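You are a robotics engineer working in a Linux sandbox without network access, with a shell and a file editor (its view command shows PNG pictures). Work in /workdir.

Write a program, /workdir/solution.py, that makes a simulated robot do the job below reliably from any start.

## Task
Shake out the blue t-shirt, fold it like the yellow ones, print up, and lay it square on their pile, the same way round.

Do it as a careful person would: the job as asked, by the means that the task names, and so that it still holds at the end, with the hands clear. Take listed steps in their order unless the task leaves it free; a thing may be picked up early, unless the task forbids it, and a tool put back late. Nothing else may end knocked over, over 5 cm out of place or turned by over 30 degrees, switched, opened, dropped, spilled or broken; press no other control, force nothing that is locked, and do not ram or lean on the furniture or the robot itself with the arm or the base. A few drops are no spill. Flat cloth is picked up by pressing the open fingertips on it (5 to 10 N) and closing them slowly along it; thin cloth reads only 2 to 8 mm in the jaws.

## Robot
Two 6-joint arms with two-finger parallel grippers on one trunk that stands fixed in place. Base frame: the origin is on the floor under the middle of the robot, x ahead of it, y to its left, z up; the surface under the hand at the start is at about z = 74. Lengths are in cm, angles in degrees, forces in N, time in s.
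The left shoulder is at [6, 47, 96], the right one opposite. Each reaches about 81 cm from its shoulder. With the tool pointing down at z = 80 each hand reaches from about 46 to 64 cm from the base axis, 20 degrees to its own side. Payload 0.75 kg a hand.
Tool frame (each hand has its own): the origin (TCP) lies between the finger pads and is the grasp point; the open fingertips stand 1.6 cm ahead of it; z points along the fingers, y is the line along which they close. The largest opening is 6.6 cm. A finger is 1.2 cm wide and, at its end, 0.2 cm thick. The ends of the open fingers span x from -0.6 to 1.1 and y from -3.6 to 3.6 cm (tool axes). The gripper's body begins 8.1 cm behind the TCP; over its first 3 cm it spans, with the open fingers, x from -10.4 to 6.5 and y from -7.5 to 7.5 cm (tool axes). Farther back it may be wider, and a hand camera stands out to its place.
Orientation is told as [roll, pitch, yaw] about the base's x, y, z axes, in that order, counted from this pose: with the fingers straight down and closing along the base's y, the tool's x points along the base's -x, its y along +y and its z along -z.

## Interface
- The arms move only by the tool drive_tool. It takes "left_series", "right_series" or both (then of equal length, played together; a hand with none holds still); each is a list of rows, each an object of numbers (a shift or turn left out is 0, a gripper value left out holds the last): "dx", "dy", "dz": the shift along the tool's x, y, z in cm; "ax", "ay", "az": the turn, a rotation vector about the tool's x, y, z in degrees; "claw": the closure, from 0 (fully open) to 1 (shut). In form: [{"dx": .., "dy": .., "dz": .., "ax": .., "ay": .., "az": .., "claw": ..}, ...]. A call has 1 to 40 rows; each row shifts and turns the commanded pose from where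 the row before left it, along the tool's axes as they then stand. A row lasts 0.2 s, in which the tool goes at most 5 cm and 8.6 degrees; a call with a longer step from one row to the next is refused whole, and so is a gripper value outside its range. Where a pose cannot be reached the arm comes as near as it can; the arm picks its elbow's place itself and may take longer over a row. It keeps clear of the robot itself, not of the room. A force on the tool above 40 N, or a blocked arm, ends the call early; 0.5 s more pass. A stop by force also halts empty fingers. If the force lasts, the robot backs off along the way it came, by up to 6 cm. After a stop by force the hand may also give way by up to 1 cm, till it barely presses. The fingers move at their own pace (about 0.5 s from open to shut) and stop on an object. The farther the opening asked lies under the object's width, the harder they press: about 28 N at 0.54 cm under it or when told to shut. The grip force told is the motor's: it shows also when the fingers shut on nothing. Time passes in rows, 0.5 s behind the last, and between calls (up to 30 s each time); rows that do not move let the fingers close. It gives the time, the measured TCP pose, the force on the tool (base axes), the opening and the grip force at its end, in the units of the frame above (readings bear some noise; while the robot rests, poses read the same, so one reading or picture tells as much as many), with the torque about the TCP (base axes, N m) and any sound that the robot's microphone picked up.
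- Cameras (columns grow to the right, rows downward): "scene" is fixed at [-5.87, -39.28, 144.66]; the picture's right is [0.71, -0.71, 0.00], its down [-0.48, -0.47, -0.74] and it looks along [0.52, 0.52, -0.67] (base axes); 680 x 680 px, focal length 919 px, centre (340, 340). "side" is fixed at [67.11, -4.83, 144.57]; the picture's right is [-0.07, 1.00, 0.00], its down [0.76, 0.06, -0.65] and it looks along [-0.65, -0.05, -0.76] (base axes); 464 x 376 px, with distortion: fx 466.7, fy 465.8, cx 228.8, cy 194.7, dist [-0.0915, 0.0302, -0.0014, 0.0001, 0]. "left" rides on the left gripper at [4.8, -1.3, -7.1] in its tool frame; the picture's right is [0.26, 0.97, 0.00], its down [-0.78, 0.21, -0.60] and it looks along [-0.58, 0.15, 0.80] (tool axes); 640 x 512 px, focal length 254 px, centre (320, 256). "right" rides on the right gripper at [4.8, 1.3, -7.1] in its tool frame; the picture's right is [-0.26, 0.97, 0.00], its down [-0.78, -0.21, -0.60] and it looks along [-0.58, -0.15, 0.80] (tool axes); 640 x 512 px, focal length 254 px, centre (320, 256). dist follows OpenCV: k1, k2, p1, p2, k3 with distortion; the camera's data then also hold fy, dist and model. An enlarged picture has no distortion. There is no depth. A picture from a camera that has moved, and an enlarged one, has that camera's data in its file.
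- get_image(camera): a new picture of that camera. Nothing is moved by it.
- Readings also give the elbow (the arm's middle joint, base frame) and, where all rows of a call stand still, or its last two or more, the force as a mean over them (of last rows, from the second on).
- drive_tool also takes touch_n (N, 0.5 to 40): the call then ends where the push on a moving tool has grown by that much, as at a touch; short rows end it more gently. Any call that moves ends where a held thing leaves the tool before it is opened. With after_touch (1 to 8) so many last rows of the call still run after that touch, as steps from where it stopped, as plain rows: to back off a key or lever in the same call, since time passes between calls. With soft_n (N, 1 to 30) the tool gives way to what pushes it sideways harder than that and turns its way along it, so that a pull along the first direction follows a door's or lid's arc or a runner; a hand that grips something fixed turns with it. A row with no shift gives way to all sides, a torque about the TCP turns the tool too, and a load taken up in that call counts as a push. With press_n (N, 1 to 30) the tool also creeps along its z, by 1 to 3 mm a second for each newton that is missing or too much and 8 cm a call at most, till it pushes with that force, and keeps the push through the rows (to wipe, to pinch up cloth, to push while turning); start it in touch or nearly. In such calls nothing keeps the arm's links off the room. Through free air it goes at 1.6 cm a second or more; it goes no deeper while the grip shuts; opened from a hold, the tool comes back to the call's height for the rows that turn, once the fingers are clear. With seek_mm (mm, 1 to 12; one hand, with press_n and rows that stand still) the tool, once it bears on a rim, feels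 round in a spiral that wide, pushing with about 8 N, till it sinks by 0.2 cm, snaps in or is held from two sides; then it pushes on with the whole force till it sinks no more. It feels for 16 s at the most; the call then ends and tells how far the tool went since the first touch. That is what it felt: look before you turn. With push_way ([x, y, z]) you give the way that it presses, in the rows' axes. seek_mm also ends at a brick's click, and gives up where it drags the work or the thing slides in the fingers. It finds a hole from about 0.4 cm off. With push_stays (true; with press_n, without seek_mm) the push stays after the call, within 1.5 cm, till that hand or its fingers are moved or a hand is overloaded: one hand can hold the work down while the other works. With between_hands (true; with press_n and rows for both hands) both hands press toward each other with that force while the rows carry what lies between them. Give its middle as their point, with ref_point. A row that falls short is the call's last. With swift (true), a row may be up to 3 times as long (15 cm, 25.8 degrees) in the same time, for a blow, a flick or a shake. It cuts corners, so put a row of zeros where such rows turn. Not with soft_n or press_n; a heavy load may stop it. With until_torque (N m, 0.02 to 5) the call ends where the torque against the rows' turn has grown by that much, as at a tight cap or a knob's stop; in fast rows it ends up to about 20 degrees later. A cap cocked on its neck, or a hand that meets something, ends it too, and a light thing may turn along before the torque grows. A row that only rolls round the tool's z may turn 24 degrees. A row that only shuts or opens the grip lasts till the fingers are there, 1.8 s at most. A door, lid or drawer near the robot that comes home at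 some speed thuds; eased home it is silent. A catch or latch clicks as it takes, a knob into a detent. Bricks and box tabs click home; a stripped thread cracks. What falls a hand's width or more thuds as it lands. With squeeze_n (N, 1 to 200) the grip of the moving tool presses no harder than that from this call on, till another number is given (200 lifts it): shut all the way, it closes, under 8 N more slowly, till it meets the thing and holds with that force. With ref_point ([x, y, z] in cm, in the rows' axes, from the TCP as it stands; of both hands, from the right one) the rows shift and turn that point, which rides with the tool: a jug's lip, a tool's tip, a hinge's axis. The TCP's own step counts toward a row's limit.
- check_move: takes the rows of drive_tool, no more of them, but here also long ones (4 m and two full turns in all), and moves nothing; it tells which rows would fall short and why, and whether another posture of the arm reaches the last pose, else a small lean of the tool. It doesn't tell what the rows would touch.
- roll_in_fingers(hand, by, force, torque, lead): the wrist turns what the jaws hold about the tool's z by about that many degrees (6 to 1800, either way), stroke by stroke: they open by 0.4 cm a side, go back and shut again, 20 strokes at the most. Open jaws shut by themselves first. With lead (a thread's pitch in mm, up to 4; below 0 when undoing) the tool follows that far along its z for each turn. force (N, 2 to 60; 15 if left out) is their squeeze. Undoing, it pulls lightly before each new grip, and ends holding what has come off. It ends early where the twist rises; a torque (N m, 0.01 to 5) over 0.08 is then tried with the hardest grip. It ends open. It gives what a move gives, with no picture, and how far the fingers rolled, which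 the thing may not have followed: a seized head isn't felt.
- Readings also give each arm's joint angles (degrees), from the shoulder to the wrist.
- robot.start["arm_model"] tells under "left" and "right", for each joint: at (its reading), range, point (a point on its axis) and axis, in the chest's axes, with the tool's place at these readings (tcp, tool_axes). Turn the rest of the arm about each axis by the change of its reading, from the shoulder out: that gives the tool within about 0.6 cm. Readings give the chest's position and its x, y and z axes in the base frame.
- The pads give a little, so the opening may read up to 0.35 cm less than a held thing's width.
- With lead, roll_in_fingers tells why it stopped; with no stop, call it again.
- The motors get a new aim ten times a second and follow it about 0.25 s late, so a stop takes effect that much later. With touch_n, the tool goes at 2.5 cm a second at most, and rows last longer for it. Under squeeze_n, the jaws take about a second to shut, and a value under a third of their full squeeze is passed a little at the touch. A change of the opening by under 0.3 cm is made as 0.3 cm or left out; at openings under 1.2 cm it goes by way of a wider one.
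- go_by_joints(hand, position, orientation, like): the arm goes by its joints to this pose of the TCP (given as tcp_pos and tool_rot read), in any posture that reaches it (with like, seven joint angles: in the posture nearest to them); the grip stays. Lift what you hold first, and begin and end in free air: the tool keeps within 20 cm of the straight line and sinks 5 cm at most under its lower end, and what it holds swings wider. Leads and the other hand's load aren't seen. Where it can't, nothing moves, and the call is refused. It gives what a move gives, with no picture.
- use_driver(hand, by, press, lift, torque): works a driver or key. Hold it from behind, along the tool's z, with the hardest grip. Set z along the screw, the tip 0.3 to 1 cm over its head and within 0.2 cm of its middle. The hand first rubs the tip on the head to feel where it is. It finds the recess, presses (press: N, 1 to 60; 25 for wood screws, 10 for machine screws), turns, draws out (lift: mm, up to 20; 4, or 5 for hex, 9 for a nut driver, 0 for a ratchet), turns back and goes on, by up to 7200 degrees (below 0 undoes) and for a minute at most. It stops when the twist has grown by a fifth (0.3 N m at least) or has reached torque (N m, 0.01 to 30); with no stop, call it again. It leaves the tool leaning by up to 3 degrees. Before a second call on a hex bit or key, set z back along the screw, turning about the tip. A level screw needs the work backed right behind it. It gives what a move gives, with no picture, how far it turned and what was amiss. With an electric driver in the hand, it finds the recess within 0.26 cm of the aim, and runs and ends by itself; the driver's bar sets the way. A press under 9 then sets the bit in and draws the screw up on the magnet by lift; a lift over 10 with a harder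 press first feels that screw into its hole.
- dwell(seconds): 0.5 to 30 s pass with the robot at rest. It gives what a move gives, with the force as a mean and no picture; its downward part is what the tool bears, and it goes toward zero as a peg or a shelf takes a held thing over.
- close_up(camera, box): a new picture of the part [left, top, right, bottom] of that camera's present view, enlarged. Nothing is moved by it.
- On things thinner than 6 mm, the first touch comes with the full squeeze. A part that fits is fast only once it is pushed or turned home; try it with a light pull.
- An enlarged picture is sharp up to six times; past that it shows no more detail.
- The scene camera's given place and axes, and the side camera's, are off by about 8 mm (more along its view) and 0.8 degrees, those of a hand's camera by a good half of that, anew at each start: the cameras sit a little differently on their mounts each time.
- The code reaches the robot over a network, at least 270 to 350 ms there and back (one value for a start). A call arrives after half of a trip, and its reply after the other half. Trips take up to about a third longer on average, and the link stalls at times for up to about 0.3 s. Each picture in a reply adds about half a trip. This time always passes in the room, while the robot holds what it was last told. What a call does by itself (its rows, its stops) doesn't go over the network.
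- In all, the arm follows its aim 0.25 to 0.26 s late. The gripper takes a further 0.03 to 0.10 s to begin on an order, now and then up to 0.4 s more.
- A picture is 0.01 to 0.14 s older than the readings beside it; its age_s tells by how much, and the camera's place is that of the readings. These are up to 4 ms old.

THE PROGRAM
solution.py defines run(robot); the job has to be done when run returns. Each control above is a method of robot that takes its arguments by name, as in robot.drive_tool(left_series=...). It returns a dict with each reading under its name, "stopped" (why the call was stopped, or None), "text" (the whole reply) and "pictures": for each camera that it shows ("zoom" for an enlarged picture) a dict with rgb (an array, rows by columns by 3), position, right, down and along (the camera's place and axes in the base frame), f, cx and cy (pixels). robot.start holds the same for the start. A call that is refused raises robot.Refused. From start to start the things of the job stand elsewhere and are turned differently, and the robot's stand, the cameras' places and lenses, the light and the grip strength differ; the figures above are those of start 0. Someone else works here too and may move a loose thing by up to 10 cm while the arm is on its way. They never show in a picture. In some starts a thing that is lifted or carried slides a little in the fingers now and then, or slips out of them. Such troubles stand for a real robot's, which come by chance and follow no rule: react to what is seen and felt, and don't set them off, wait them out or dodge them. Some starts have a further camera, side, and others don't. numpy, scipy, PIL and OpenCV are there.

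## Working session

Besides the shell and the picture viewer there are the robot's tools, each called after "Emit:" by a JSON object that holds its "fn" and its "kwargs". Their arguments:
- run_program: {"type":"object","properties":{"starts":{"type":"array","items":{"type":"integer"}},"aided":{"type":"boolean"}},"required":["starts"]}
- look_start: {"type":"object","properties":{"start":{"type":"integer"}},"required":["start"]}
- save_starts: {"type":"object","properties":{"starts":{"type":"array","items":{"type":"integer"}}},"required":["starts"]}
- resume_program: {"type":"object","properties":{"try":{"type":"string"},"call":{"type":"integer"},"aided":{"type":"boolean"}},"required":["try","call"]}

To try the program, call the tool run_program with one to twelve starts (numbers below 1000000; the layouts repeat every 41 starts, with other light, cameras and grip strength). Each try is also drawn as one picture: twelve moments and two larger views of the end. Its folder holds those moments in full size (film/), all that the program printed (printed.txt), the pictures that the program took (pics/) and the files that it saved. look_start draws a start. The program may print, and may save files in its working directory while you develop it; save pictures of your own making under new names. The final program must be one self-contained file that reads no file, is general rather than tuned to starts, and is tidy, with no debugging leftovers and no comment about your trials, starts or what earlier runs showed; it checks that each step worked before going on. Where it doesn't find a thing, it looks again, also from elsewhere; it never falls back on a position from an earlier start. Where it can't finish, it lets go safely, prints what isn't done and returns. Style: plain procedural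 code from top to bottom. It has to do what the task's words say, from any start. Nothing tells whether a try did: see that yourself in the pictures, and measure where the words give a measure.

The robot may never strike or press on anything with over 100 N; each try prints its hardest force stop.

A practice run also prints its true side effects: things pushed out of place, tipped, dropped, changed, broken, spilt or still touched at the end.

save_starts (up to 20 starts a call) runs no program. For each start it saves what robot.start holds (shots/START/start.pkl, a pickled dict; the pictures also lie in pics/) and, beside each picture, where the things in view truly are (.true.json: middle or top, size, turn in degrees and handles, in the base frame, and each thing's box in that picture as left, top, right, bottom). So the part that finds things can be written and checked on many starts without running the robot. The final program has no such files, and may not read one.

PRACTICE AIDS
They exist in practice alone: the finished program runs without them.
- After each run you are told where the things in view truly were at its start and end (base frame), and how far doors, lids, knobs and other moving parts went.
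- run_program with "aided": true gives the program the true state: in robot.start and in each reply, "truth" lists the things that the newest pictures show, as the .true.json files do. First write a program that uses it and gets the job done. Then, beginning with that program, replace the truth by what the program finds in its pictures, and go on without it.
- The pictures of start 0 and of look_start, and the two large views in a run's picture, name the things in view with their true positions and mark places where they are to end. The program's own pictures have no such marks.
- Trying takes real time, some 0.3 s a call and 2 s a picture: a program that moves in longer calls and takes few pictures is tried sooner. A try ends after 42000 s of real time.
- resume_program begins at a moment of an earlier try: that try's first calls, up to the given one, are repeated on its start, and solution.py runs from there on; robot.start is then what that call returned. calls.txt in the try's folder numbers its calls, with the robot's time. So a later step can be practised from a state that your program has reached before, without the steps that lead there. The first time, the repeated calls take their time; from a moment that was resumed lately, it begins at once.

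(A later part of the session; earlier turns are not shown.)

```bash
cd /workdir; cat src/d_cal.py src/e_see.py src/f_grip.py
```

```text
# ---------------------------------------------------------------- cameras

OFFSET_SPREAD = np.array([1.2, 0.5, 0.5, 2.5, 2.0, 2.5, 0.4, 0.4, 0.4, 0.35, 0.35, 0.35])


def as_view(hand, picture, reading):
    """A hand's picture with its camera's place in the tool's axes and the joint angles."""
    place, frame = np.array(reading[hand + "_tcp_pos"]), tool_axes(reading[hand + "_tool_rot"])
    u, _, v = np.linalg.svd(np.array([picture["right"], picture["down"], picture["along"]]).T)
    return SimpleNamespace(hand=hand, rgb=picture["rgb"], q=read_joints(hand, reading), f=picture["f"],
                           centre=np.array([picture["cx"], picture["cy"]]) - 0.5,
                           mount=frame.T @ (picture["position"] - place), mount_axes=frame.T @ u @ v)


def camera_pose(view, offset=None):
    offset = S.offset[view.hand] if offset is None else offset
    place, frame = forward(view.hand, view.q + offset[:6])
    return place + frame @ (view.mount + offset[9:]), frame @ turn(offset[6:9]) @ view.mount_axes


def find_fingers(views):
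    """Pixels that stay dark in all of a hand's views are its own open fingers."""
    brightest = np.max([cv2.blur(v.rgb.astype(np.float32), (3, 3)).max(2) for v in views], axis=0)
    dark = cv2.morphologyEx((brightest < 0.62 * np.median(brightest[:150])).astype(np.uint8),
                            cv2.MORPH_OPEN, np.ones((3, 3)))
    labels = ndimage.label(dark)[0]
    rim = np.r_[labels[-1], labels[250:, 0], labels[250:, -1]]
    return cv2.dilate(np.isin(labels, rim[rim > 0]).astype(np.uint8), np.ones((9, 9))) > 0


def match_views(views):
    """Pairs of rays to the same feature: the views' numbers and the rays in the cameras' axes."""
    sift, found = cv2.SIFT_create(contrastThreshold=0.015), []
    for view in views:
        gray = cv2.cvtColor(np.ascontiguousarray(view.rgb), cv2.COLOR_RGB2GRAY)
        keys, marks = sift.detectAndCompute(gray, (~S.fingers[view.hand]).astype(np.uint8))
        pixels = np.array([key.pt for key in keys]) - 0.25
        found.append(((pixels - view.centre) / view.f, np.sqrt(marks / marks.sum(1)[:, None])))
    pairs = []
    for i, (spots_i, marks_i) in enumerate(found):
        for j, (spots_j, marks_j) in enumerate(found[:i]):
            unlike = 2 - 2 * marks_i @ marks_j.T
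            best, second = np.partition(unlike, 1, axis=1)[:, :2].T
            partner = unlike.argmin(1)
            sure = (best < 0.55 * second) & (unlike.argmin(0)[partner] == np.arange(len(partner)))
            a, b = spots_i[sure], spots_j[partner[sure]]
            if len(a) < 12:
                continue
            agree = cv2.findEssentialMat(a, b, np.eye(3), cv2.RANSAC, 0.999, 1.0 / views[i].f)[1]
            if agree is not None and agree.sum() >= 10:
                pairs += [(i, j, *unit([*p, 1]), *unit([*r, 1])) for p, r, ok in zip(a, b, agree) if ok]
    pairs = np.array(pairs).reshape(-1, 8)
    return pairs[:, 0].astype(int), pairs[:, 1].astype(int), pairs[:, 2:5], pairs[:, 5:]


def calibrate(views):
    """Fit the joints' zero errors and the cameras' mounts, so that matched rays meet, and
    those that meet near the table's top meet on it. Returns whether the fit is good."""
    S.fingers = {hand: find_fingers([v for v in views if v.hand == hand]) for hand in HANDS}
    first, second, rays_a, rays_b = match_views(views)

    def misses(x):
        offsets = dict(zip(HANDS, x.reshape(2, -1) * OFFSET_SPREAD))
        places, frames = map(np.array, zip(*[camera_pose(v, offsets[v.hand]) for v in views]))
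        a = np.einsum("nij,nj->ni", frames[first], rays_a)
        b = np.einsum("nij,nj->ni", frames[second], rays_b)
        span = places[first] - places[second]
        across_a, across_b = np.cross(span, a), np.cross(span, b)
        skew = (across_a * b).sum(1) / np.sqrt((across_a ** 2 + across_b ** 2).sum(1) + 1e-9)
        crossing = np.cross(a, b)
        sine = np.linalg.norm(crossing, axis=1) + 1e-9
        depth = -(across_b * crossing).sum(1) / sine ** 2
        return skew * views[0].f, places[first] + depth[:, None] * a, sine

    x = np.zeros(2 * len(OFFSET_SPREAD))
    for tolerance in (12.0, 12.0, 4.0, 4.0, 1.5, 1.5, 0.6, 0.6, 0.6, 0.6):
        skew, points, sine = misses(x)
        on_table = ((sine > 0.2) & (np.abs(points[:, 2] - TABLE) < 1.0) & (tolerance < 1)
                    & (np.abs(points[:, 0] - 60) < 35) & (np.abs(points[:, 1]) < 50))
        errors = []
        for nudge in np.vstack([0 * x, 1e-3 * np.eye(len(x))]):
            skew, points, _ = misses(x + nudge)
            errors.append(np.r_[skew, 1.5 * (points[on_table, 2] - TABLE)])
        error, slope = errors[0], (np.array(errors[1:]) - errors[0]).T / 1e-3
        weighed = slope.T / (1 + (error / tolerance) ** 2) / 0.6 ** 2
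        x -= np.linalg.solve(weighed @ slope + np.eye(len(x)), weighed @ error + x)
    S.offset = dict(zip(HANDS, x.reshape(2, -1) * OFFSET_SPREAD))
    fits = np.abs(misses(x)[0]) < 0.7
    trace("calibration", len(first), fits.mean(), on_table.sum(), np.median(points[on_table, 2]), S.offset)
    return fits.sum() > 300 and fits.mean() > 0.6


# ---------------------------------------------------------------- seeing

SCALE = 5
ORIGIN = np.array([8.0, -70.0])
GRID = ORIGIN + np.stack(np.mgrid[:85 * SCALE, :135 * SCALE], axis=-1) / SCALE
UNSEEN, BLUE, YELLOW, RED, GREEN, WOOD = range(6)
BODY_WIDTH = 32.0


def disc(radius):
    size = 2 * int(round(radius * SCALE)) + 1
    return cv2.getStructuringElement(cv2.MORPH_ELLIPSE, (size, size))


def grown(mask, by):
    return cv2.morphologyEx(mask.astype(np.uint8), cv2.MORPH_DILATE if by > 0 else cv2.MORPH_ERODE, disc(abs(by))) > 0


def area(mask):
    return mask.sum() / SCALE ** 2


def largest(mask):
    labels, count = ndimage.label(mask)
    return labels == 1 + np.bincount(labels.ravel())[1:].argmax() if count else mask


def value_at(chart, points):
    return ndimage.map_coordinates(chart.astype(np.float32), np.moveaxis((points - ORIGIN) * SCALE, -1, 0), order=1)


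def colours(view):
    """Each pixel's colour class. Grey and dark pixels may be the robot itself, and tell nothing."""
    r, g, b = np.moveaxis(cv2.GaussianBlur(view.rgb.astype(np.float32) + 1, (0, 0), 0.7), 2, 0)
    cold, fresh = (b - r) / (b + r), (g - r) / (g + r)
    blue = cv2.morphologyEx(((cold > 0.1) & (b - r > 12)).astype(np.uint8), cv2.MORPH_OPEN, np.ones((2, 2)))
    blue = (cv2.dilate(blue, np.ones((3, 3))) > 0) & (cold > -0.1)
    warm = (cold < -0.42) & (r > 60) | (cold < -0.2) & (r > 140)
    hue = fresh - 0.48 * cold
    hue -= np.median(hue[warm & (np.abs(hue) < 0.05)]) if (warm & (np.abs(hue) < 0.05)).any() else 0.0
    yellow = warm & np.where(r < 250, (hue > 0.06) & (cold < -0.3), (g > 185) & (b < 0.52 * g))
    green = (fresh > 0.04) & (cold < -0.08) & (g > 80)
    return np.select([S.fingers[view.hand], blue, green, warm & (hue < -0.085), yellow, warm],
                     [UNSEEN, BLUE, GREEN, RED, YELLOW, WOOD], UNSEEN).astype(np.uint8)


def from_above(view, picture, height):
    """A picture as it falls on the level plane at this height over the table."""
    place, axes = camera_pose(view)
    rays = ((GRID - place[:2]) @ axes[:2] + (TABLE + height - place[2]) * axes[2]).astype(np.float32)
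    pixels = (view.f * rays[..., :2] / np.maximum(rays[..., 2:], 1e-3) + view.centre).astype(np.float32)
    return cv2.remap(picture, np.clip(pixels, -9, 9999), None, cv2.INTER_NEAREST)


def classes_at(view, height):
    if not hasattr(view, "classes"):
        view.classes = colours(view)
    return from_above(view, view.classes, height)


def slant(view):
    """By how many degrees the view of each place is off the vertical."""
    place = camera_pose(view)[0]
    return np.degrees(np.arctan2(np.linalg.norm(GRID - place[:2], axis=2), place[2] - TABLE))


def hull_of(mask):
    corners = cv2.convexHull(cv2.findNonZero(mask.astype(np.uint8)))
    return cv2.fillConvexPoly(np.zeros(mask.shape, np.uint8), corners, 1) > 0


def blue_with_print(chart):
    """The blue cloth in one view, with the print that it carries."""
    cloth = grown(grown(chart == BLUE, -0.2), 0.2)
    labels = ndimage.label(grown(grown(chart == RED, -0.4), 0.6) | (chart == GREEN))[0]
    for label in np.unique(labels[grown(cloth, 0.6)]):
        rim = chart[grown(labels == label, 0.8) & (labels != label)]
        if label and (rim == BLUE).sum() > max(0.25 * (rim != UNSEEN).sum(), (rim == YELLOW).sum()):
            cloth |= grown(labels == label, -0.2)
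    return ndimage.binary_fill_holes(grown(grown(cloth, 0.6), -0.6))


def steepest(views, seen, leeway):
    """For each view, the places that it shows about as steeply as the best view does."""
    slants = np.where(seen, [slant(view) for view in views], 999.0)
    return slants < np.minimum(slants.min(0) + leeway, 70.0)


def find_shirt(views, height):
    """The blue shirt as the steepest views agree on it, or None."""
    charts = np.array([classes_at(view, height) for view in views])
    cloths = np.array([blue_with_print(chart) for chart in charts])
    counts = steepest(views, cloths | (charts != UNSEEN), 9.0)
    cloth = (counts & cloths).any(0) & ~(counts & ~cloths).any(0)
    cloth = ndimage.binary_fill_holes(largest(grown(grown(cloth, -0.4), 0.4)))
    ink = grown(grown(cloth & (counts & (charts == RED)).any(0), -0.4), 0.4)
    return shape_of(cloth, ink) if area(cloth) > 80 else None


def outline(mask):
    """The mask's border as points a quarter of a centimetre apart, anticlockwise."""
    border = max(cv2.findContours(mask.astype(np.uint8), cv2.RETR_EXTERNAL, cv2.CHAIN_APPROX_NONE)[0], key=len)
    points = ndimage.gaussian_filter1d(ORIGIN + border[::-1, 0, ::-1] / SCALE, 1.0, axis=0, mode="wrap")
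    if (points[:, 0] * np.roll(points[:, 1], -1) - points[:, 1] * np.roll(points[:, 0], -1)).sum() < 0:
        points = points[::-1]
    way = np.r_[0, np.cumsum(np.linalg.norm(np.diff(points, axis=0), axis=1))]
    return np.stack([np.interp(np.arange(0, way[-1], 0.25), way, column) for column in points.T], axis=1)


def shape_of(mask, ink):
    """A mask with its outline, the outline's normals and how much of a disc round each point is cloth."""
    points, kernel = outline(mask), disc(3.0).astype(np.float32)
    tangents = np.roll(points, -3, axis=0) - np.roll(points, 3, axis=0)
    normals = tangents[:, ::-1] * [1, -1] / (np.linalg.norm(tangents, axis=1, keepdims=True) + 1e-9)
    shares = value_at(cv2.filter2D(mask.astype(np.float32), -1, kernel / kernel.sum()), points)
    return SimpleNamespace(mask=mask, ink=ink, points=points, normals=normals, middle=GRID[mask].mean(0),
                           shares=ndimage.gaussian_filter1d(shares, 1.0, mode="wrap"))


def corner_at(shape, index):
    """A point of the outline with the way out of the cloth."""
    place, cloth = shape.points[index], GRID[shape.mask]
    out = unit(place - cloth[np.linalg.norm(cloth - place, axis=1) < 3.0].mean(0))
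    return SimpleNamespace(place=place, out=out, share=shape.shares[index], index=index)


def find_corners(shape):
    sharpest = shape.shares == ndimage.minimum_filter1d(shape.shares, 21, mode="wrap")
    return [corner_at(shape, index) for index in np.flatnonzero(sharpest & (shape.shares < 0.44))]


def corner_toward(shape, way):
    return corner_at(shape, int((shape.points @ unit(way) - 6.0 * shape.shares).argmax()))


def straight_edge(shape, out, among=True, slack=25):
    """The longest straight stretch of the outline that faces about this way."""
    best = np.zeros(len(shape.points), bool)
    for angle in bearing(out) + np.arange(-slack, slack + 0.5):
        facing, depth = among & (shape.normals @ heading(angle) > 0.75), shape.points @ heading(angle)
        lines = facing & (np.abs(depth - depth[facing][::3, None]) < 0.4)
        if len(lines) and lines.sum(1).max() > best.sum():
            best = lines[lines.sum(1).argmax()]
    if best.sum() < 12:
        raise Mishap("no straight edge where one should be")
    middle = shape.points[best].mean(0)
    normal = np.linalg.svd(shape.points[best] - middle, full_matrices=False)[2][1]
    return SimpleNamespace(middle=middle, out=normal * np.sign(normal @ out), length=0.25 * best.sum())


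def find_hem(shape):
    """Two square corners a body's width apart with a straight edge between, or None."""
    corners, found = [c for c in find_corners(shape) if c.share < 0.41], []
    for first in corners:
        for second in corners:
            width_, along = norm(second.place - first.place), unit(second.place - first.place)
            inward = left_of(along)
            edge = np.roll(shape.points, -first.index, axis=0)[:(second.index - first.index) % len(shape.points) + 1]
            bend = np.abs((edge - first.place) @ inward).max()
            if abs(width_ - BODY_WIDTH) > 3.5 or bend > 2.2:
                continue
            sides = [shape.points[(first.index - 32) % len(shape.points)] - first.place,
                     shape.points[(second.index + 32) % len(shape.points)] - second.place]
            square = min(unit(side) @ inward for side in sides)
            if square > 0.85:
                found.append((bend - 10 * square + 0.3 * abs(width_ - BODY_WIDTH), first, second, inward))
    if not found:
        return None
    _, first, second, inward = min(found, key=lambda entry: entry[0])
    return SimpleNamespace(corners=[first, second], up=inward, middle=(first.place + second.place) / 2)


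def yellow_at(views, height):
    """The yellow shirts' outline at this height and the print within it."""
    charts = np.array([classes_at(view, height) for view in views])
    counts = steepest(views, charts != UNSEEN, 18.0)
    yellow = largest(grown(grown((counts & (charts == YELLOW)).sum(0) > 0.6 * counts.sum(0), -0.4), 0.4))
    if area(yellow) < 150:
        return yellow, yellow & False
    return hull_of(yellow), hull_of(yellow) & ((counts & (charts == RED)).sum(0) > 0.5 * counts.sum(0))


def box_of(mask, about):
    """The rectangle round a mask: its middle, its size and that of its axes which is nearest to `about`."""
    points = GRID[mask]

    def bounds(angle, rest):
        return np.percentile(points @ np.array([heading(angle), heading(angle + 90)]).T, [rest, 100 - rest], axis=0)

    angle = min(bearing(about) + np.arange(-45, 45, 0.5), key=lambda angle: np.diff(bounds(angle, 1.0), axis=0).prod())
    up, (low, high) = heading(angle), bounds(angle, 0.4)
    axes = np.array([up, left_of(up)])
    return SimpleNamespace(middle=(low + high) / 2 @ axes, up=up, length=high[0] - low[0] + 0.3,
                           width=high[1] - low[1] + 0.3)


def pile_height(views):
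    """The height at which the views agree best on the yellow shirts' print, or None."""
    mask, ink = yellow_at(views, 4.0)
    if area(ink) < 10:
        return None
    heights, spread = np.arange(1.5, 9.0, 0.5), []
    for height in heights:
        charts = np.array([classes_at(view, height)[grown(ink, 3.0) & grown(mask, -2.0)] for view in views])
        spread.append(((charts == RED).sum(0) * (charts == YELLOW).sum(0)).sum())
    return float(heights[np.argmin(spread)])


def find_pile(views, height):
    """The pile's middle, the way its collars point and its size, or None."""
    mask, ink = yellow_at(views, height - 0.8)
    if area(ink) < 10:
        return None
    pile = box_of(mask, GRID[mask].mean(0) - GRID[ink].mean(0))
    pile.height = height
    return pile


def find_clutter(views):
    """Where red things other than the shirts lie on the table."""
    charts = np.array([classes_at(view, 2.0) for view in views])
    shirts = grown(((charts == BLUE) | (charts == YELLOW)).sum(0) > 0.4 * (charts != UNSEEN).sum(0), 2.0)
    red = ((charts == RED).sum(0) >= 2) & ((charts == RED).sum(0) > (charts == WOOD).sum(0))
    red &= ~ndimage.binary_fill_holes(shirts) & (GRID[..., 0] > 24) & (GRID[..., 1] > -56) & (GRID[..., 1] < 0)
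    return grown(grown(grown(red, 1.6), -2.0), 1.2)
# ---------------------------------------------------------------- gripping

BODY = np.array([[x, y * side, z] for side in (-1, 1) for x, y, z in
                 [(3.5, 7.5, -8.1), (-3.5, 7.5, -8.1), (6.5, 3.0, -6.0), (-10.4, 3.0, -8.1), (0.0, 6.5, -4.0),
                  (0.0, 3.5, -4.0), (-7.0, 3.0, -8.1)]])
STAND_FRONT, STAND_TOP = 18.0, 84.0


def outside(box, points):
    """How far points lie outside a rectangle."""
    offsets = np.abs((np.asarray(points) - box.middle) @ np.array([box.up, left_of(box.up)]).T)
    return (offsets - [box.length / 2, box.width / 2]).max(-1)


def corners_of(box):
    return np.array([box.middle + (a * box.length * box.up + b * box.width * left_of(box.up)) / 2
                     for a in (-1, 1) for b in (-1, 1)])


def body_clear(place, frame):
    """Whether the gripper's body keeps off the table, the pile and the robot's own stand."""
    points = place + BODY @ frame.T
    floor = TABLE + np.where(outside(S.pile, points[:, :2]) < 1.5, S.pile.height + 0.8, 1.5)
    return bool(np.all(points[:, 2] > np.where(points[:, 0] < STAND_FRONT + 1.0, STAND_TOP + 1.5, floor)))


def fingers_clear(place, frame, gap):
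    points = place + np.array([[x, side * (gap / 2 + out), z] for side in (-1, 1) for x in (-0.6, 1.1)
                               for out, z in ((0.3, TIP), (1.2, -1.5))]) @ frame.T
    return bool(np.all((outside(S.pile, points[:, :2]) > 0.8) | (points[:, 2] > TABLE + S.pile.height + 0.5)))


def on_own_side(place, frame, own, other):
    """Whether the gripper's body keeps to its side of the middle between two hands' places."""
    points = (place + BODY @ frame.T)[:, :2]
    return bool(np.all((points - (own + other) / 2) @ unit(own - other) > 2.5))


def plan_grip(hand, edge, out, other, swing=0.0, to=(), slack=30, gap=3.5, inset=(1.7, 0.9)):
    """A grip on the cloth's edge that closes about along `out` with both fingertips level, leans as
    little as it takes and leaves room for the `other` hand's place; or None. The hand is to turn
    by `swing` on its way `to` further places."""
    def strain(yaw):
        outward = [bearing(np.subtract(place, S.shoulder[hand][:2])) for place in (edge, *to)]
        roll = wrap(yaw - outward[0])
        return max([abs(roll)] + [abs(roll + swing + outward[0] - later) for later in outward[1:]])

    choices = [(abs(lean) + 0.6 * abs(off) + 0.1 * strain(bearing(out) + off + flip), lean, off, flip)
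               for off in range(-slack, slack + 1, 10) for flip in (-90, 90) for lean in range(-42, 43, 3)
               if strain(bearing(out) + off + flip) < 152]
    for cost, lean, off, flip in sorted(choices):
        way, yaw = turned(out, off), bearing(out) + off + flip
        frame = tool_axes([0, lean, yaw])
        spot = edge - inset[0] * out - inset[1] * way
        places = [above(spot + way * share * gap, rise) - TIP * frame[:, 2]
                  for share, rise in ((0.5, 0.0), (0.0, 0.0), (0.5, 6.0))]
        if all(body_clear(place, frame) and fingers_clear(place, frame, gap) and on_own_side(place, frame, edge, other)
               and reaches(hand, place, frame) for place in places):
            return SimpleNamespace(spot=spot, way=way, yaw=yaw, frame=frame, gap=gap, cost=cost)
    return None


def grip_near(hand, shirt, corner, other, **more):
    """A grip on a corner of the shirt or, if that is out of reach, a little way along its edges."""
    for step in (0, -5, 5, -10, 10, -16, 16):
        near = corner_at(shirt, (corner.index + step) % len(shirt.points))
        grip = plan_grip(hand, near.place, near.out, other, slack=40, **more)
        if grip:
            return grip
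    raise Mishap("a corner is out of the %s hand's reach" % hand)


def tips_at(hand, place, frame, gap=None, strict=True):
    """The pose that has the middle between the fingertips at this place, leaning if it must."""
    for lean in np.arange(0, 100.0, 1.5):
        leaned = tilted(frame, place - S.shoulder[hand], lean)
        if reaches(hand, place - TIP * leaned[:, 2], leaned):
            return pose(place - TIP * leaned[:, 2], leaned, gap)
    if strict:
        raise Mishap("the %s hand cannot reach %s" % (hand, place.round()))
    return None


def holding_at(places, swing=0.0, trail=(0.0, 0.0), **more):
    """A leg that takes the held spots to these places, the hands turned by `swing` since the grip.
    Hands that are near each other lean apart; their fingers trail by the vector `trail`, in degrees."""
    leg = {}
    for hand, other in (HANDS, HANDS[::-1]):
        place, between = np.array(places[hand], float), np.subtract(places[other], places[hand])
        tilt = unit(between[:2]) * np.clip(2.5 * (26 - norm(between)), 0, 25) + trail
        frame = tilted(tool_axes([0, 0, S.holding[hand].yaw + swing]), tilt, norm(tilt))
        for rise in np.arange(0, 4.1, 0.5):
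            leg[hand] = tips_at(hand, place + rise * UP, frame, strict=rise == 4)
            if leg[hand] and body_clear(*leg[hand][:2]):
                break
    return {**leg, **more}


def pinch(grips, press=0.5):
    """Take the cloth's edge: the inner finger presses on its spot while the outer one closes along the table."""
    if None in grips.values():
        raise Mishap("no grip within reach")

    def leg(height, share=1.0, apart=0.0, **more):
        away = apart * unit(grips["left"].spot - grips["right"].spot)
        poses = {hand: tips_at(hand, above(g.spot + g.way * g.gap * share / 2 + SIDE[hand] * away, height), g.frame,
                               g.gap * share) for hand, g in grips.items()}
        return {**poses, **more}

    apart = max(0.0, 30 - norm(grips["left"].spot - grips["right"].spot)) / 2
    trace("pinch", [(g.spot.round(1), round(g.yaw), round(g.cost)) for g in grips.values()])
    move(leg(18.0, apart=apart), leg(8.0), leg(3.5))
    trim(grips)
    move(leg(0.7), leg(-press), leg(-press))
    move(leg(-press, 0.0, rows=4), leg(-press + 0.2, 0.0))
    S.holding = {hand: grip for hand, grip in grips.items() if width(hand) > HELD}
    if len(S.holding) < len(grips):
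        raise Missed("the pinch missed")


def let_go(way=(0.0, 0.0), gap=3.0):
    """Open the hands that are shut, draw them off the cloth along this way and lift them clear."""
    hands, S.holding = [hand for hand in HANDS if S.goal[hand][2] < JAW], {}
    if not hands:
        return
    way, places = np.r_[way, 0], {hand: S.goal[hand][0] for hand in HANDS}
    between = (places["left"] - places["right"]) * [1, 1, 0]
    apart = unit(between) * (norm(between) < 25)
    move({hand: pose(places[hand] + 0.4 * UP + 0.4 * way, None, gap) for hand in hands} | {"rows": 2},
         {hand: pose(places[hand] + 1.5 * UP + 1.2 * way) for hand in hands} | {"rows": 2},
         {hand: pose(places[hand] + 5 * UP + 2.0 * way + 0.5 * SIDE[hand] * apart) for hand in hands},
         {hand: pose(np.r_[(places[hand] + 6 * SIDE[hand] * apart)[:2], max(places[hand][2] + 5, 97.0)], None, JAW)
          for hand in hands})
    S.nudge = {hand: np.zeros(3) for hand in HANDS}
```

```bash
cd /workdir; cat src/g_look.py src/h_shake.py src/i_fold.py src/j_pile.py
```

```text
# ---------------------------------------------------------------- looking

SURVEY = [(33, 25, 117, -20), (40, 35, 118, -90), (45, 22, 110, -150), (50, 22, 108, -70), (50, 18, 95, 0),
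          (36, 19, 106, 25)]
LOOKS = [{"left": (33, 12, 116), "right": (33, -18, 116)}, {"left": (56, 13, 112), "right": (56, -16, 112)}]
ASIDE = {"left": (36, 24, 108), "right": (36, -24, 108)}


def survey():
    """Calibrate on views from all sides, and find the pile and whatever else is in the way."""
    for hand in HANDS:
        anchor(hand)
    views = []
    for x, y, z, yaw in SURVEY:
        move({hand: upright(hand, (x, y * SIDE[hand], z), yaw) for hand in HANDS})
        views += [snap(hand) for hand in HANDS]
    overhead = look_down()
    if not calibrate(views + overhead):
        raise GiveUp("the cameras do not agree")
    S.goal = {hand: (*forward(hand, inverse(hand, *S.aim[hand]) + S.offset[hand][:6]), JAW) for hand in HANDS}
    height = pile_height(views + overhead)
    S.pile = height and find_pile(views + overhead, height)
    if not S.pile:
        raise GiveUp("no pile of yellow shirts is to be seen")
    clutter = find_clutter(views + overhead)
    S.right_bound = GRID[clutter][:, 1].max() if clutter.any() else -50.0
    trace("pile", S.pile.middle, bearing(S.pile.up), S.pile.height, S.pile.length, S.pile.width, S.right_bound)
    return overhead


def left_bound():
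    return corners_of(S.pile)[:, 1].min()


def look_down():
    views = []
    for places in sorted(LOOKS, key=lambda places: norm(places["left"] - S.goal["left"][0])):
        move({hand: upright(hand, places[hand], 60, 20) for hand in HANDS})
        views += [snap(hand) for hand in HANDS]
    return views


def look_at(place, height):
    """Two views by the left hand from straight over this place, turned against each other."""
    views, outward = [], bearing(place - S.shoulder["left"][:2])
    for yaw in (outward + 135, outward + 75):
        frame = tool_axes([0, 16, yaw])
        camera = above(place, height + 36)
        move({"left": tips_at("left", camera - frame @ [4.8, -1.3, -7.1 - TIP], frame, JAW),
              "right": upright("right", ASIDE["right"], 60)})
        views.append(snap("left"))
    return views


def see_shirt(views=None, height=0.3):
    views = views or look_down()
    shirt = find_shirt(views, height)
    if shirt is None:
        raise Mishap("the blue shirt is not to be seen")
    trace("seen", area(shirt.mask), area(shirt.ink), shirt=shirt, views=views)
    return shirt


def see_pile(near):
    views = look_at(near, S.pile.height)
    pile = find_pile(views, S.pile.height)
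    if pile is None or max(abs(pile.length - S.pile.length), abs(pile.width - S.pile.width)) > 2.0:
        raise GiveUp("the pile of yellow shirts is not to be seen")
    trace("pile", pile.middle, bearing(pile.up), pile.length, pile.width, [(t['centre'], t['yaw'] + 90) for t in S.reading.get('truth') or [] if 'yellow' in t['name']])
    S.pile = pile


# ---------------------------------------------------------------- shaking out

LANES = {"left": [(22, 8), (62, 14)], "right": [(20, -16), (62, -24)]}
SHIRT_LENGTH = 43.5
HEM_X, LANE_Y = 64.2, -1.5


def pull():
    """The force with which the cloth draws the hands together, friction included."""
    across = unit(S.goal["left"][0] - S.goal["right"][0])
    return float(np.subtract(S.reading["right_ft_force"], S.reading["left_ft_force"]) @ across)


def abreast(x, height, span, **more):
    """A leg that holds the two spots side by side over the middle of the free lane."""
    swing = wrap(90 - bearing(S.holding["left"].spot - S.holding["right"].spot))
    places = {hand: (x, LANE_Y + SIDE[hand] * span / 2, TABLE + height) for hand in HANDS}
    return holding_at(places, swing, **more)


def lift_and_shake(grips, spans, top):
    """Lift the shirt by two spots, part the hands till it is taut, and shake it. Returns the span."""
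    pinch(grips)
    move({hand: pose(S.goal[hand][0] + 9 * UP) for hand in HANDS}, abreast(40, top - 8, spans[0] - 3),
         abreast(39, top, spans[0]))
    span = spans[0]
    for wider in spans[1:]:
        move(abreast(39, top, wider))
        trace("span", wider, pull())
        if pull() > 24.0:
            break
        span = wider
    move(*[abreast(39, top + 2 - drop, span, step=14) for drop in (10, 0, 10, 0)], abreast(39, top + 2, span, rows=2),
         swift=True)
    return span


def spread_by_corners(shirt, skip=0):
    """Shake the heap out by two sharp corners that lie far apart, and lay it down toward the robot."""
    corners = find_corners(shirt)
    pairs = sorted(((a, b) for a in corners for b in corners if a.place[1] > b.place[1]),
                   key=lambda p: 12 * (p[0].share + p[1].share) - norm(p[0].place - p[1].place))
    for first, second in pairs[skip:]:
        swing = wrap(90 - bearing(first.place - second.place))
        grips = {"left": plan_grip("left", first.place, first.out, second.place, swing, LANES["left"]),
                 "right": plan_grip("right", second.place, second.out, first.place, swing, LANES["right"])}
        if None not in grips.values():
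            break
    else:
        raise Mishap("no two corners within reach")
    span = lift_and_shake(grips, (33, 37, 40, 43), 38.0)
    room = min(span, 2 * (left_bound() - LANE_Y - 3))
    move(abreast(60, 37.0, span), abreast(38, 7.0, span, step=4.0), abreast(30, 2.5, room, step=3.0))
    let_go()


def spread_by_hem(shirt, hem):
    """Shake the shirt out by its hem's corners and lay it face down, the collar near the robot."""
    left, right = sorted(hem.corners, key=lambda corner: -corner.place[1])
    grips = {"left": grip_near("left", shirt, left, right.place, to=LANES["left"]),
             "right": grip_near("right", shirt, right, left.place, to=LANES["right"])}
    top = SHIRT_LENGTH + 4.0
    span = lift_and_shake(grips, (norm(grips["left"].spot - grips["right"].spot) + V.taut,), top)
    move(abreast(HEM_X - SHIRT_LENGTH - V.early, top - 1, span), abreast(HEM_X - 1.5, 3.0, span, step=3.5),
         abreast(HEM_X, 1.5, span))
    let_go(heading(0))


# ---------------------------------------------------------------- folding

def lie_of(shirt):
    """How the shirt lies on the table, its end far from the robot taken as the hem: the middle of that
    end, the way to the collar, the way to the left, and its width and length."""
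    lower = shirt.points[:, 0] > shirt.points[:, 0].max() - 23
    left, right = straight_edge(shirt, heading(90), lower), straight_edge(shirt, heading(-90), lower)
    across = unit(left.out - right.out)
    up, middle = left_of(across), (left.middle + right.middle) / 2
    end = straight_edge(shirt, -up, slack=12)
    hem = middle + up * ((end.middle - middle) @ up)
    lie = SimpleNamespace(hem=hem, up=up, across=across, width=(left.middle - right.middle) @ across,
                          length=((shirt.points - hem) @ up).max(), taper=wrap(bearing(left.out) - bearing(-right.out)))
    trace("lie", hem, bearing(across), "width", lie.width, "length", lie.length, "taper", lie.taper, "end", bearing(end.out))
    return lie


def fold_over(crease, way, slack):
    """Carry the held spots in an arch over the crease, a line through a point, and put them down."""
    spots = {hand: grip.spot for hand, grip in S.holding.items()}
    taut = 0.3 * unit(spots["left"] - spots["right"])

    def leg(share, **more):
        places = {}
        for hand, spot in spots.items():
            reach = (crease - spot) @ way - slack / 2
            places[hand] = above(spot + SIDE[hand] * taut + 2 * reach * share * way,
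                                 1.5 + V.rise * reach * (1 - abs(2 * share - 1) ** 1.5))
        return holding_at(places, **more)

    move(*[leg(share, step=3.5) for share in (0.1, 0.25, 0.4, 0.55, 0.7, 0.82, 0.92)])
    trim(HANDS)
    move(leg(1.0, step=2.0), leg(1.0))
    let_go(way)


def sleeve_grip(hand, shirt, lie, out, other):
    """A grip well out on a sleeve, or failing that on its shoulder."""
    ups, outs = (shirt.points - lie.hem) @ lie.up, (shirt.points - lie.hem) @ out
    outs += BODY_WIDTH / 2 - lie.width / 2
    fit = np.flatnonzero((ups > 30) & (ups < 40) & (outs > 12.5))[::3]
    for index in sorted(fit, key=lambda i: abs(outs[i] - V.sleeve) + 0.5 * abs(ups[i] - 35)):
        corner = corner_at(shirt, index)
        grip = plan_grip(hand, corner.place, corner.out, other, slack=40)
        if grip:
            trace("sleeve", ups[index], outs[index])
            return grip
    return None


def fold_side(shirt, hand):
    """Fold this hand's side of the shirt in, by the hem's corner and the sleeve."""
    lie, other = lie_of(shirt), HANDS[hand == "left"]
    out, wanted = SIDE[hand] * lie.across, S.pile.width + 0.3
    flap = (lie.width - wanted) / 2 if hand == "left" else (lie.width - wanted + (BODY_WIDTH - wanted) / 2) / 2
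    corner = corner_toward(shirt, out - 1.3 * lie.up)
    pinch({hand: grip_near(hand, shirt, corner, corner.place + 33 * lie.up),
           other: sleeve_grip(other, shirt, lie, out, corner.place)})
    fold_over(lie.hem + (lie.width / 2 - flap) * out, -out, V.side_slack)


def fold_in_half(shirt):
    """Fold the hem up to the shoulders."""
    lie = lie_of(shirt)
    left, right = (corner_toward(shirt, SIDE[hand] * lie.across - 1.2 * lie.up) for hand in HANDS)
    pinch({"left": grip_near("left", shirt, left, right.place), "right": grip_near("right", shirt, right, left.place)})
    fold_over(lie.hem + (lie.length - S.pile.length - 0.3) * lie.up, lie.up, V.half_slack)


# ---------------------------------------------------------------- onto the pile

PUSH_SKEW, PUSH_TURN, PILE_RADIUS = 35, 2.6, 11.5


def push_pile(shift, angle):
    """Slide the pile sideways and turn it, with the left hand's open fingertips low on its side."""
    pile = S.pile
    inward = left_of(pile.up) * np.sign(shift @ left_of(pile.up))
    wanted = wrap(bearing(shift) - angle / 2 - bearing(inward))
    skew = np.clip(wanted, -PUSH_SKEW, PUSH_SKEW)
    shift = turned(shift, skew - wanted) * heading(skew - wanted)[0]
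    aside = -pile.width / 2 * np.tan(np.radians(skew)) - PILE_RADIUS ** 2 * np.radians(angle) / norm(shift)
    contact = np.clip(aside, 5.0 - pile.length / 2, pile.length / 2 - 5.0) * left_of(inward) - (pile.width / 2 + 0.2) * inward

    def path(frame):
        stops = [(0.0, 4.0, 20.0), (0.0, 3.6, pile.height + 3), (0.0, 3.2, 0.8), (0.0, 1.5, 0.8)]
        stops += [(share, 0.0, 0.8) for share in (0.0, 0.25, 0.5, 0.75, 1.0)] + [(1.0, 2.5, 1.5), (1.0, 3.0, 14.0)]
        for share, back, height in stops:
            place = (pile.middle + share * turned(shift, (share - 1) * angle / 2)
                     + turned(contact - back * inward, share * angle))
            now = turn(UP * share * angle) @ frame
            yield above(place, height) - TIP * now[:, 2], now

    frames = [tilted(tool_axes([0, 0, bearing(inward) + flip]), inward, lean)
              for lean in (15, 8, 25, 0, -8, -16) for flip in (0, 180)]
    fitting = [frame for frame in frames if all(reaches("left", *stop) for stop in list(path(frame))[1:-1])
               and all(body_clear(*stop) for stop in list(path(frame))[1:5])]
    trace("push", shift, angle, skew, aside, bearing(inward), len(fitting))
    if not fitting:
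        raise Mishap("the pile's side is out of reach")
    legs = [{"left": pose(*stop, JAW)} for stop in path(fitting[0])]
    move(legs[0] | {"right": upright("right", ASIDE["right"], 60)}, legs[1])
    trim(["left"])
    move(*[leg | {"step": 1.5} for leg in legs[2:-1]], legs[-1])
    return pile.middle + shift


def overreach(pile):
    """By how much the right hand is short of ease in laying a shirt on this pile."""
    far, near = (pile.middle + along * pile.up - 8 * left_of(pile.up) for along in (13.0, -9.5))
    shoulder = S.shoulder["right"][:2]
    return max(norm(far - shoulder) - 75, 0) + max(norm(near - shoulder) - 69, 0) + max(30.5 - near[0], 0)


def draw_pile_near(bound):
    """Slide the pile toward the right hand until that reaches its far end, but not past y = bound."""
    options = [(overreach(S.pile) - 0.5, 0.0, 0.0, 0.0)]
    for far in range(3, 30):
        for skew in (15, 0, -15, -30):
            for angle in np.linspace(-1, 1, 15) * min(42, PUSH_TURN * far):
                way = bearing(S.pile.up) - 90 + skew + angle / 2
                pile = SimpleNamespace(**vars(S.pile) | {"middle": S.pile.middle + far * heading(way),
                                                         "up": turned(S.pile.up, angle)})
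                if corners_of(pile)[:, 1].min() > bound:
                    cost = overreach(pile) + 0.1 * far + 0.03 * abs(angle) + 0.01 * abs(skew)
                    options.append((cost, far, way, angle))
    cost, far, way, angle = min(options)
    trace("draw", overreach(S.pile), cost, far, way, angle)
    if far:
        S.trail.append(S.pile)
        see_pile(push_pile(far * heading(way), angle))
    trace("reach", overreach(S.pile), left_bound())


def make_room():
    """Slide the pile to the left if it stands where the shirt is to be spread."""
    see_pile(S.pile.middle)
    if left_bound() < 19.3:
        far = max(23.0 - left_bound(), 5.0)
        S.trail.append(S.pile)
        see_pile(push_pile(far * heading(95), np.clip(-bearing(S.pile.up), -PUSH_TURN * far, 0)))


def lay_on_pile(shirt):
    """Lift the folded shirt by its fold's corners and lay it on the pile, from the collar's end back."""
    lie, pile = lie_of(shirt), S.pile
    edges = {hand: lie.hem + SIDE[hand] * (lie.width / 2 - V.take_in) * lie.across for hand in HANDS}
    swing = wrap(bearing(pile.up) - bearing(-lie.up))
    grips = {hand: plan_grip(hand, edges[hand], turned(-lie.up, SIDE[hand] * V.take_off), edges[other], swing,
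                             corners_of(pile)[(hand == "left")::2], 20, V.take_gap, (V.take_gap - 1.8, 0.6))
             for hand, other in (HANDS, HANDS[::-1])}
    pinch(grips)
    hanging = lie.length - np.mean([(grip.spot - lie.hem) @ lie.up for grip in grips.values()])
    ends = {hand: pile.middle + (lie.length / 2 - hanging) * pile.up
            + ((grip.spot - lie.hem) @ lie.across + 0.3 * SIDE[hand]) * left_of(pile.up) for hand, grip in grips.items()}

    def lifted(by, height, **more):
        return holding_at({hand: above(grip.spot + 0.3 * SIDE[hand] * lie.across + by * lie.up, height)
                           for hand, grip in grips.items()}, **more)

    def over(by, height, trail=0.0, **more):
        return holding_at({hand: above(ends[hand] + by * pile.up, pile.height + height) for hand in HANDS}, swing,
                          trail * pile.up, **more)

    start = next(by for by in np.arange(hanging + V.over, 0, -0.5)
                 if norm(ends["right"] + by * pile.up - S.shoulder["right"][:2]) < 78.5)
    trace("lay", hanging, start, swing)
    move(lifted(2, 6, step=3.0), lifted(8, hanging, step=3.5), lifted(8, hanging + pile.height + 4, step=3.5),
         over(start - 4, hanging + 3.5, step=3.5), over(start, hanging + 2.5, step=2.0, rows=3))
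    film("hang")
    move(over(start - 2, hanging - 1, step=2.5), over(0.5 * hanging, 0.55 * hanging, V.trail / 2, step=2.5), over(3, 4.5, V.trail, step=2.5))
    trim(HANDS)
    move(over(0, V.low, V.trail, step=1.5), over(0, V.low, V.trail))
    film("laid")
    let_go(-pile.up)


def see_top():
    """The blue shirt's rectangle on the pile, and its print."""
    shirt = see_shirt(look_at(S.pile.middle, S.pile.height + 2), S.pile.height + 1.0)
    top = box_of(shirt.mask, S.pile.up)
    trace("top", (top.middle - S.pile.middle) @ np.array([S.pile.up, left_of(S.pile.up)]).T, wrap(bearing(top.up) - bearing(S.pile.up)), top.length, top.width, area(shirt.mask) / top.length / top.width)
    return top


def put_pile_back():
    """Slide the pile, the blue shirt on it, back the way that it came."""
    S.pile.height += 2.0
    for goal in S.trail[::-1]:
        home = S.trail[0]
        if norm(home.middle - S.pile.middle) < 2.0 and abs(wrap(bearing(home.up) - bearing(S.pile.up))) < 12:
            break
        middle = push_pile(goal.middle - S.pile.middle, wrap(bearing(goal.up) - bearing(S.pile.up)))
        S.pile.middle, S.pile.up = middle, goal.up
        S.pile.height -= 2.0
        top = see_top()
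        S.pile.height += 2.0
        S.pile.middle, S.pile.up = top.middle, top.up
```

```bash
cd /workdir; cat dev/e6.py dev/tracer.py dev/build.sh dev/big.py dev/sheet.py dev/lib.py; ls runs/009_start18 | head -80; ls runs/009_start18/film
```

```text
V=SimpleNamespace()
STARTS=[0,13,18,22, 2,4,36,10,11,17,25,27]
def recover():
    let_go()
    for h in HANDS:
        if S.adrift[h]:
            move({h:pose(S.goal[h][0]+6*UP*(S.goal[h][0][2]<100))}); anchor(h)
def twice(step,height=0.3,views=None):
    for n in range(3):
        try: return step(see_shirt(views if n==0 else None,height))
        except Missed as e:
            trace('MISHAP',e); recover()
    raise Mishap('missed thrice')
def need_hem(s):
    hem=find_hem(s)
    if hem is None: raise Mishap('no hem')
    return hem
def run(robot):
    wake(robot); k=STARTS.index(start_id()) if start_id() in STARTS else start_id()%12
    V.taut=[0.8,0.2][k%2]; V.early=[0,1.5][k//2%2]; V.rise=[0.9,0.65][k//3%2]; V.sleeve=19; V.side_slack=0.7; V.half_slack=1.1
    V.take_in,V.take_off=[(1.5,0),(0.8,20)][k//2%2]; V.take_gap=[4.5,3.8,5.2][k%3]; V.over=2.5; V.trail=[0,12][k%2]; V.low=1.8
    trace('variant',vars(V))
    try:
        views=survey(); make_room()
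        twice(spread_by_corners,views=views)
        twice(lambda s: spread_by_hem(s,need_hem(s)))
        twice(lambda s: fold_side(s,'left'))
        twice(lambda s: fold_side(s,'right'))
        twice(fold_in_half,0.5)
        s=see_shirt(None,0.8); draw_pile_near(s.points[:,1].max()+3)
        lay_on_pile(s)
        top=see_top(); 'mock' in os.getcwd() or print('top',((top.middle-S.pile.middle)@np.array([S.pile.up,left_of(S.pile.up)]).T).round(1),round(top.length,1),round(top.width,1))
        put_pile_back()
    except Exception as e:
        import traceback; trace('STOP',traceback.format_exc()); print('stop:',str(e)[:60])
        try: recover(); see_shirt()
        except Exception: pass
import os, time, pickle
T = SimpleNamespace(t0=time.time(), n=0, k=0, last=time.time())
np.set_printoptions(suppress=True, linewidth=250, precision=2)
def start_id():
    try: return int(os.getcwd().split('start')[-1].split('_')[0])
    except Exception: return -1
def blue():
    for t in (S.reading.get('truth') or []):
        if 'blue' in t['name']: T.blue = t
    return getattr(T, 'blue', None)
def trace(*a, reading=False, view=None, image=None, data=None, shirt=None, views=None):
    s = ' '.join(('%.2f' % x) if isinstance(x, float) else str(x) for x in a)
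    if reading or view is not None: T.n += 1
    if reading:
        r = S.reading
        s = '#%d %s real %.0f t %.1f %s' % (T.n, s, time.time() - T.t0, r['time_s'], r['stopped'] or '')
        for h in HANDS:
            p, f = true_pose(h)
            s += '\n      %s goal %s err %s tilt %.0f F %s w %.2f' % (h[0], S.goal[h][0].round(1), (p - S.goal[h][0]).round(1), np.degrees(np.arccos(min(-f[2, 2], 1))), r[h + '_ft_force'], r[h + '_grip_width'])
        for k in r:
            if 'reach' in k or 'sound' in k or 'heard' in k: s += '\n      !! %s %s' % (k, r[k])
        b = blue()
        if b: s += '\n      own %s neck %s open %s' % (b.get('own_corners'), b.get('neck'), b.get('lies_open'))
    if view is not None:
        s = '#%d %s' % (T.n, s)
        cv2.imwrite('v%03d.png' % T.n, view.rgb[..., ::-1])
        with open('v%03d.pkl' % T.n, 'wb') as f:
            pickle.dump(({k: v for k, v in vars(view).items() if k != 'rgb'}, S.offset, S.reading.get('truth')), f)
    if shirt is not None: image=show(views,shirt.mask,[c.place for c in find_corners(shirt)],ink=shirt.ink)
    if image is not None:
        T.k += 1
        cv2.imwrite('i%03d_%s.jpg' % (T.n, a[0]), np.ascontiguousarray(image[..., ::-1]))
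    if data is not None:
        with open('d%03d_%s.pkl' % (T.n, a[0]), 'wb') as f: pickle.dump(data, f)
    with open('trace.txt', 'a') as f: f.write(s + '\n')
def film(tag):
    for c in ('scene',):
        p = S.robot.get_image(camera=c)['pictures'][c]; T.n += 1
        trace(tag, image=p['rgb'])

def show(views,mask=None,marks=(),height=0.3,box=(14,76,-48,48),lines=(),ink=None):
    ims=np.array([from_above(v,np.dstack([v.rgb,(~S.fingers[v.hand]).astype(np.uint8)]),height) for v in views])
    sl=np.where(ims[...,3]>0,[slant(v) for v in views],999); im=np.take_along_axis(ims[...,:3],sl.argmin(0)[None,...,None],0)[0].copy()
    px=lambda p:tuple(int(round(x)) for x in ((np.array(p)[:2]-ORIGIN)*SCALE)[::-1])
    for m,c in((mask,(255,255,255)),(ink,(0,255,0))):
        if m is not None: cv2.drawContours(im,cv2.findContours(m.astype(np.uint8),cv2.RETR_LIST,1)[0],-1,c,1)
    for m in marks: cv2.circle(im,px(m),2,(255,0,255),-1)
    for l in lines:
        for a,b in zip(l[:-1],l[1:]): cv2.line(im,px(a),px(b),(0,255,255),1)
    i0,j0=((np.array(box[::2])-ORIGIN)*SCALE).astype(int); i1,j1=((np.array(box[1::2])-ORIGIN)*SCALE).astype(int)
    return im[i0:i1,j0:j1][::-1,::-1].copy()
#!/bin/bash
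# usage: build.sh experiment.py
cd /workdir; cat src/[a-y]_*.py dev/tracer.py "$@" > solution.py; python3 -m py_compile solution.py && wc -l solution.py
from lib import *
import lib
def groups(run):
    V=ready(run); ks=[int(os.path.basename(f)[1:4]) for f in sorted(glob.glob(f'/workdir/runs/{run}/i*seen.jpg'))]
    return {k:[V[j] for j in sorted(V) if j<=k][-int(os.environ.get('NV',4)):] for k in ks}
def hi(views,box,s=10,z=74.3,ticks=True):
    X,Y=np.mgrid[box[1]:box[0]:-1/s,box[3]:box[2]:-1/s]; best=np.full(X.shape,999.); im=np.zeros(X.shape+(3,),np.uint8)
    for v in views:
        C,R=camera_pose(v); r=(np.dstack([X,Y,0*X+z])-C)@R; px=(v.f*r[...,:2]/np.maximum(r[...,2:],1e-3)+v.centre).astype(np.float32).clip(-9,9999)
        a=cv2.remap(v.rgb,px,None,cv2.INTER_CUBIC); ok=cv2.remap((~S.fingers[v.hand]).astype(np.uint8),px,None,0)>0
        sl=np.where(ok,np.hypot(X-C[0],Y-C[1])/(C[2]-z),999); im[sl<best]=a[sl<best]; best=np.minimum(best,sl)
    if ticks:
        for x in range(-100,100,10):
            if box[0]<x<box[1]: cv2.putText(im,'-%d'%x,(0,int((box[1]-x)*s)+4),0,.4,(255,255,255))
            if box[2]<x<box[3]: cv2.putText(im,'|%d'%x,(int((box[3]-x)*s)-1,im.shape[0]-4),0,.4,(255,255,255))
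    return im
if __name__=='__main__':
    # big.py out scale cols box run:idx,idx ...
    out,s,cols=sys.argv[1],float(sys.argv[2]),int(sys.argv[3]); box=eval(sys.argv[4]); ims=[];lab=[]
    for a in sys.argv[5:]:
        run,idx=a.split(':'); r,st=run.split('_'); G=groups(f'{r}_start{st}'); ks=list(G)
        for i in idx.split(','):
            if -len(ks)<=int(i)<len(ks): ims.append(hi(G[ks[int(i)]],box,s)); lab.append(f'{st}:{ks[int(i)]}')
            else: ims.append(np.zeros((4,4,3),np.uint8)); lab.append('')
    grid(ims,cols,f'/workdir/v/{out}.jpg',labels=lab)
import sys,glob,cv2,numpy as np
from util import grid
# sheet.py RUN out pattern size cols starts...
run,out,pat,size,cols=sys.argv[1:6]; ims=[];lab=[]; cols=int(cols)
for s in sys.argv[6:]:
    fs=sorted(glob.glob(f'/workdir/runs/{run}_start{s}/{pat}'))[-cols:] if pat[0]!='^' else sorted(glob.glob(f'/workdir/runs/{run}_start{s}/{pat[1:]}'))[:cols]
    for f in fs: ims.append(cv2.imread(f)[...,::-1].copy()); lab.append(s+':'+f.split('/')[-1][1:-4])
    while len(ims)%cols: ims.append(np.zeros_like(ims[0])); lab.append('')
grid(ims,cols,f'/workdir/v/{out}.jpg',size=int(size),labels=lab)
import os, sys, glob, pickle, json, time
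def _src(parts): return ''.join(open(f).read() for f in sorted(glob.glob('/workdir/src/*.py')) if os.path.basename(f)[0] in parts)
for _f in sorted(glob.glob('/workdir/src/[a-y]_*.py')): exec(compile(open(_f).read(),_f,'exec'))
np.set_printoptions(suppress=True,linewidth=200,precision=2)
def trace(*a,**k): print(*a)
from util import load, grid
def setup(s):
    st=pickle.load(open(f'/workdir/shots/{s%41 if s%41<40 else 0}/start.pkl','rb')); read_arms(st); S.offset={h:np.zeros(12) for h in HANDS}; return st
def loadv(run):
    out={}
    for f in sorted(glob.glob(f'/workdir/runs/{run}/v*.pkl')):
        d,off,truth=pickle.load(open(f,'rb')); v=SimpleNamespace(**d); v.rgb=cv2.imread(f[:-4]+'.png')[...,::-1].copy(); v.truth=truth; v.off=off
        out[int(os.path.basename(f)[1:4])]=v
    return out
def ready(run):
    setup(0); V=loadv(run); L=list(V.values()); S.offset=L[-1].off
    S.fingers={h:find_fingers([v for v in L[:12] if v.hand==h]) for h in HANDS}
    return V
def orth(v,box=(12,82,-50,35),s=6,z=74.2):
    C,R=camera_pose(v); K=np.array([[v.f,0,v.centre[0]],[0,v.f,v.centre[1]],[0,0,1]])
    H=K@R.T@np.array([[0,-1/s,box[1]-C[0]],[-1/s,0,box[3]-C[1]],[0,0,z-C[2]]]); size=(int((box[3]-box[2])*s),int((box[1]-box[0])*s))
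    return cv2.warpPerspective(v.rgb,H,size,flags=cv2.WARP_INVERSE_MAP|cv2.INTER_LINEAR)
_t=open('/workdir/dev/tracer.py').read(); exec(_t[_t.index('def show('):])
calls.txt
film
film.png
i030_seen.jpg
i046_seen.jpg
i059_seen.jpg
i071_seen.jpg
i083_seen.jpg
i095_seen.jpg
i106_hang.jpg
i109_laid.jpg
i114_seen.jpg
i120_seen.jpg
pics
printed.txt
solution.py
trace.txt
v004.pkl
v004.png
v005.pkl
v005.png
v007.pkl
v007.png
v008.pkl
v008.png
v010.pkl
v010.png
v011.pkl
v011.png
v013.pkl
v013.png
v014.pkl
v014.png
v016.pkl
v016.png
v017.pkl
v017.png
v019.pkl
v019.png
v020.pkl
v020.png
v022.pkl
v022.png
v023.pkl
v023.png
v025.pkl
v025.png
v026.pkl
v026.png
v028.pkl
v028.png
v030.pkl
v030.png
v042.pkl
v042.png
v043.pkl
v043.png
v045.pkl
v045.png
v046.pkl
v046.png
v055.pkl
v055.png
v056.pkl
v056.png
v058.pkl
v058.png
v059.pkl
v059.png
v067.pkl
v067.png
v068.pkl
v068.png
v070.pkl
v070.png
v071.pkl
v071.png
v079.pkl
v079.png
v080.pkl
00_0s.png
01_22s.png
02_44s.png
03_63s.png
04_82s.png
05_96s.png
06_118s.png
07_136s.png
08_162s.png
09_195s.png
10_215s.png
11_245s.png
```

```bash
cd /workdir/dev; python3 big.py a 7 4 '(16,72,-28,24)' 009_18:2,3,4,5 009_22:2,3,4,5 009_11:2,3,4,5 009_17:2,3,4,5 && echo ok
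```

```text
ok
```

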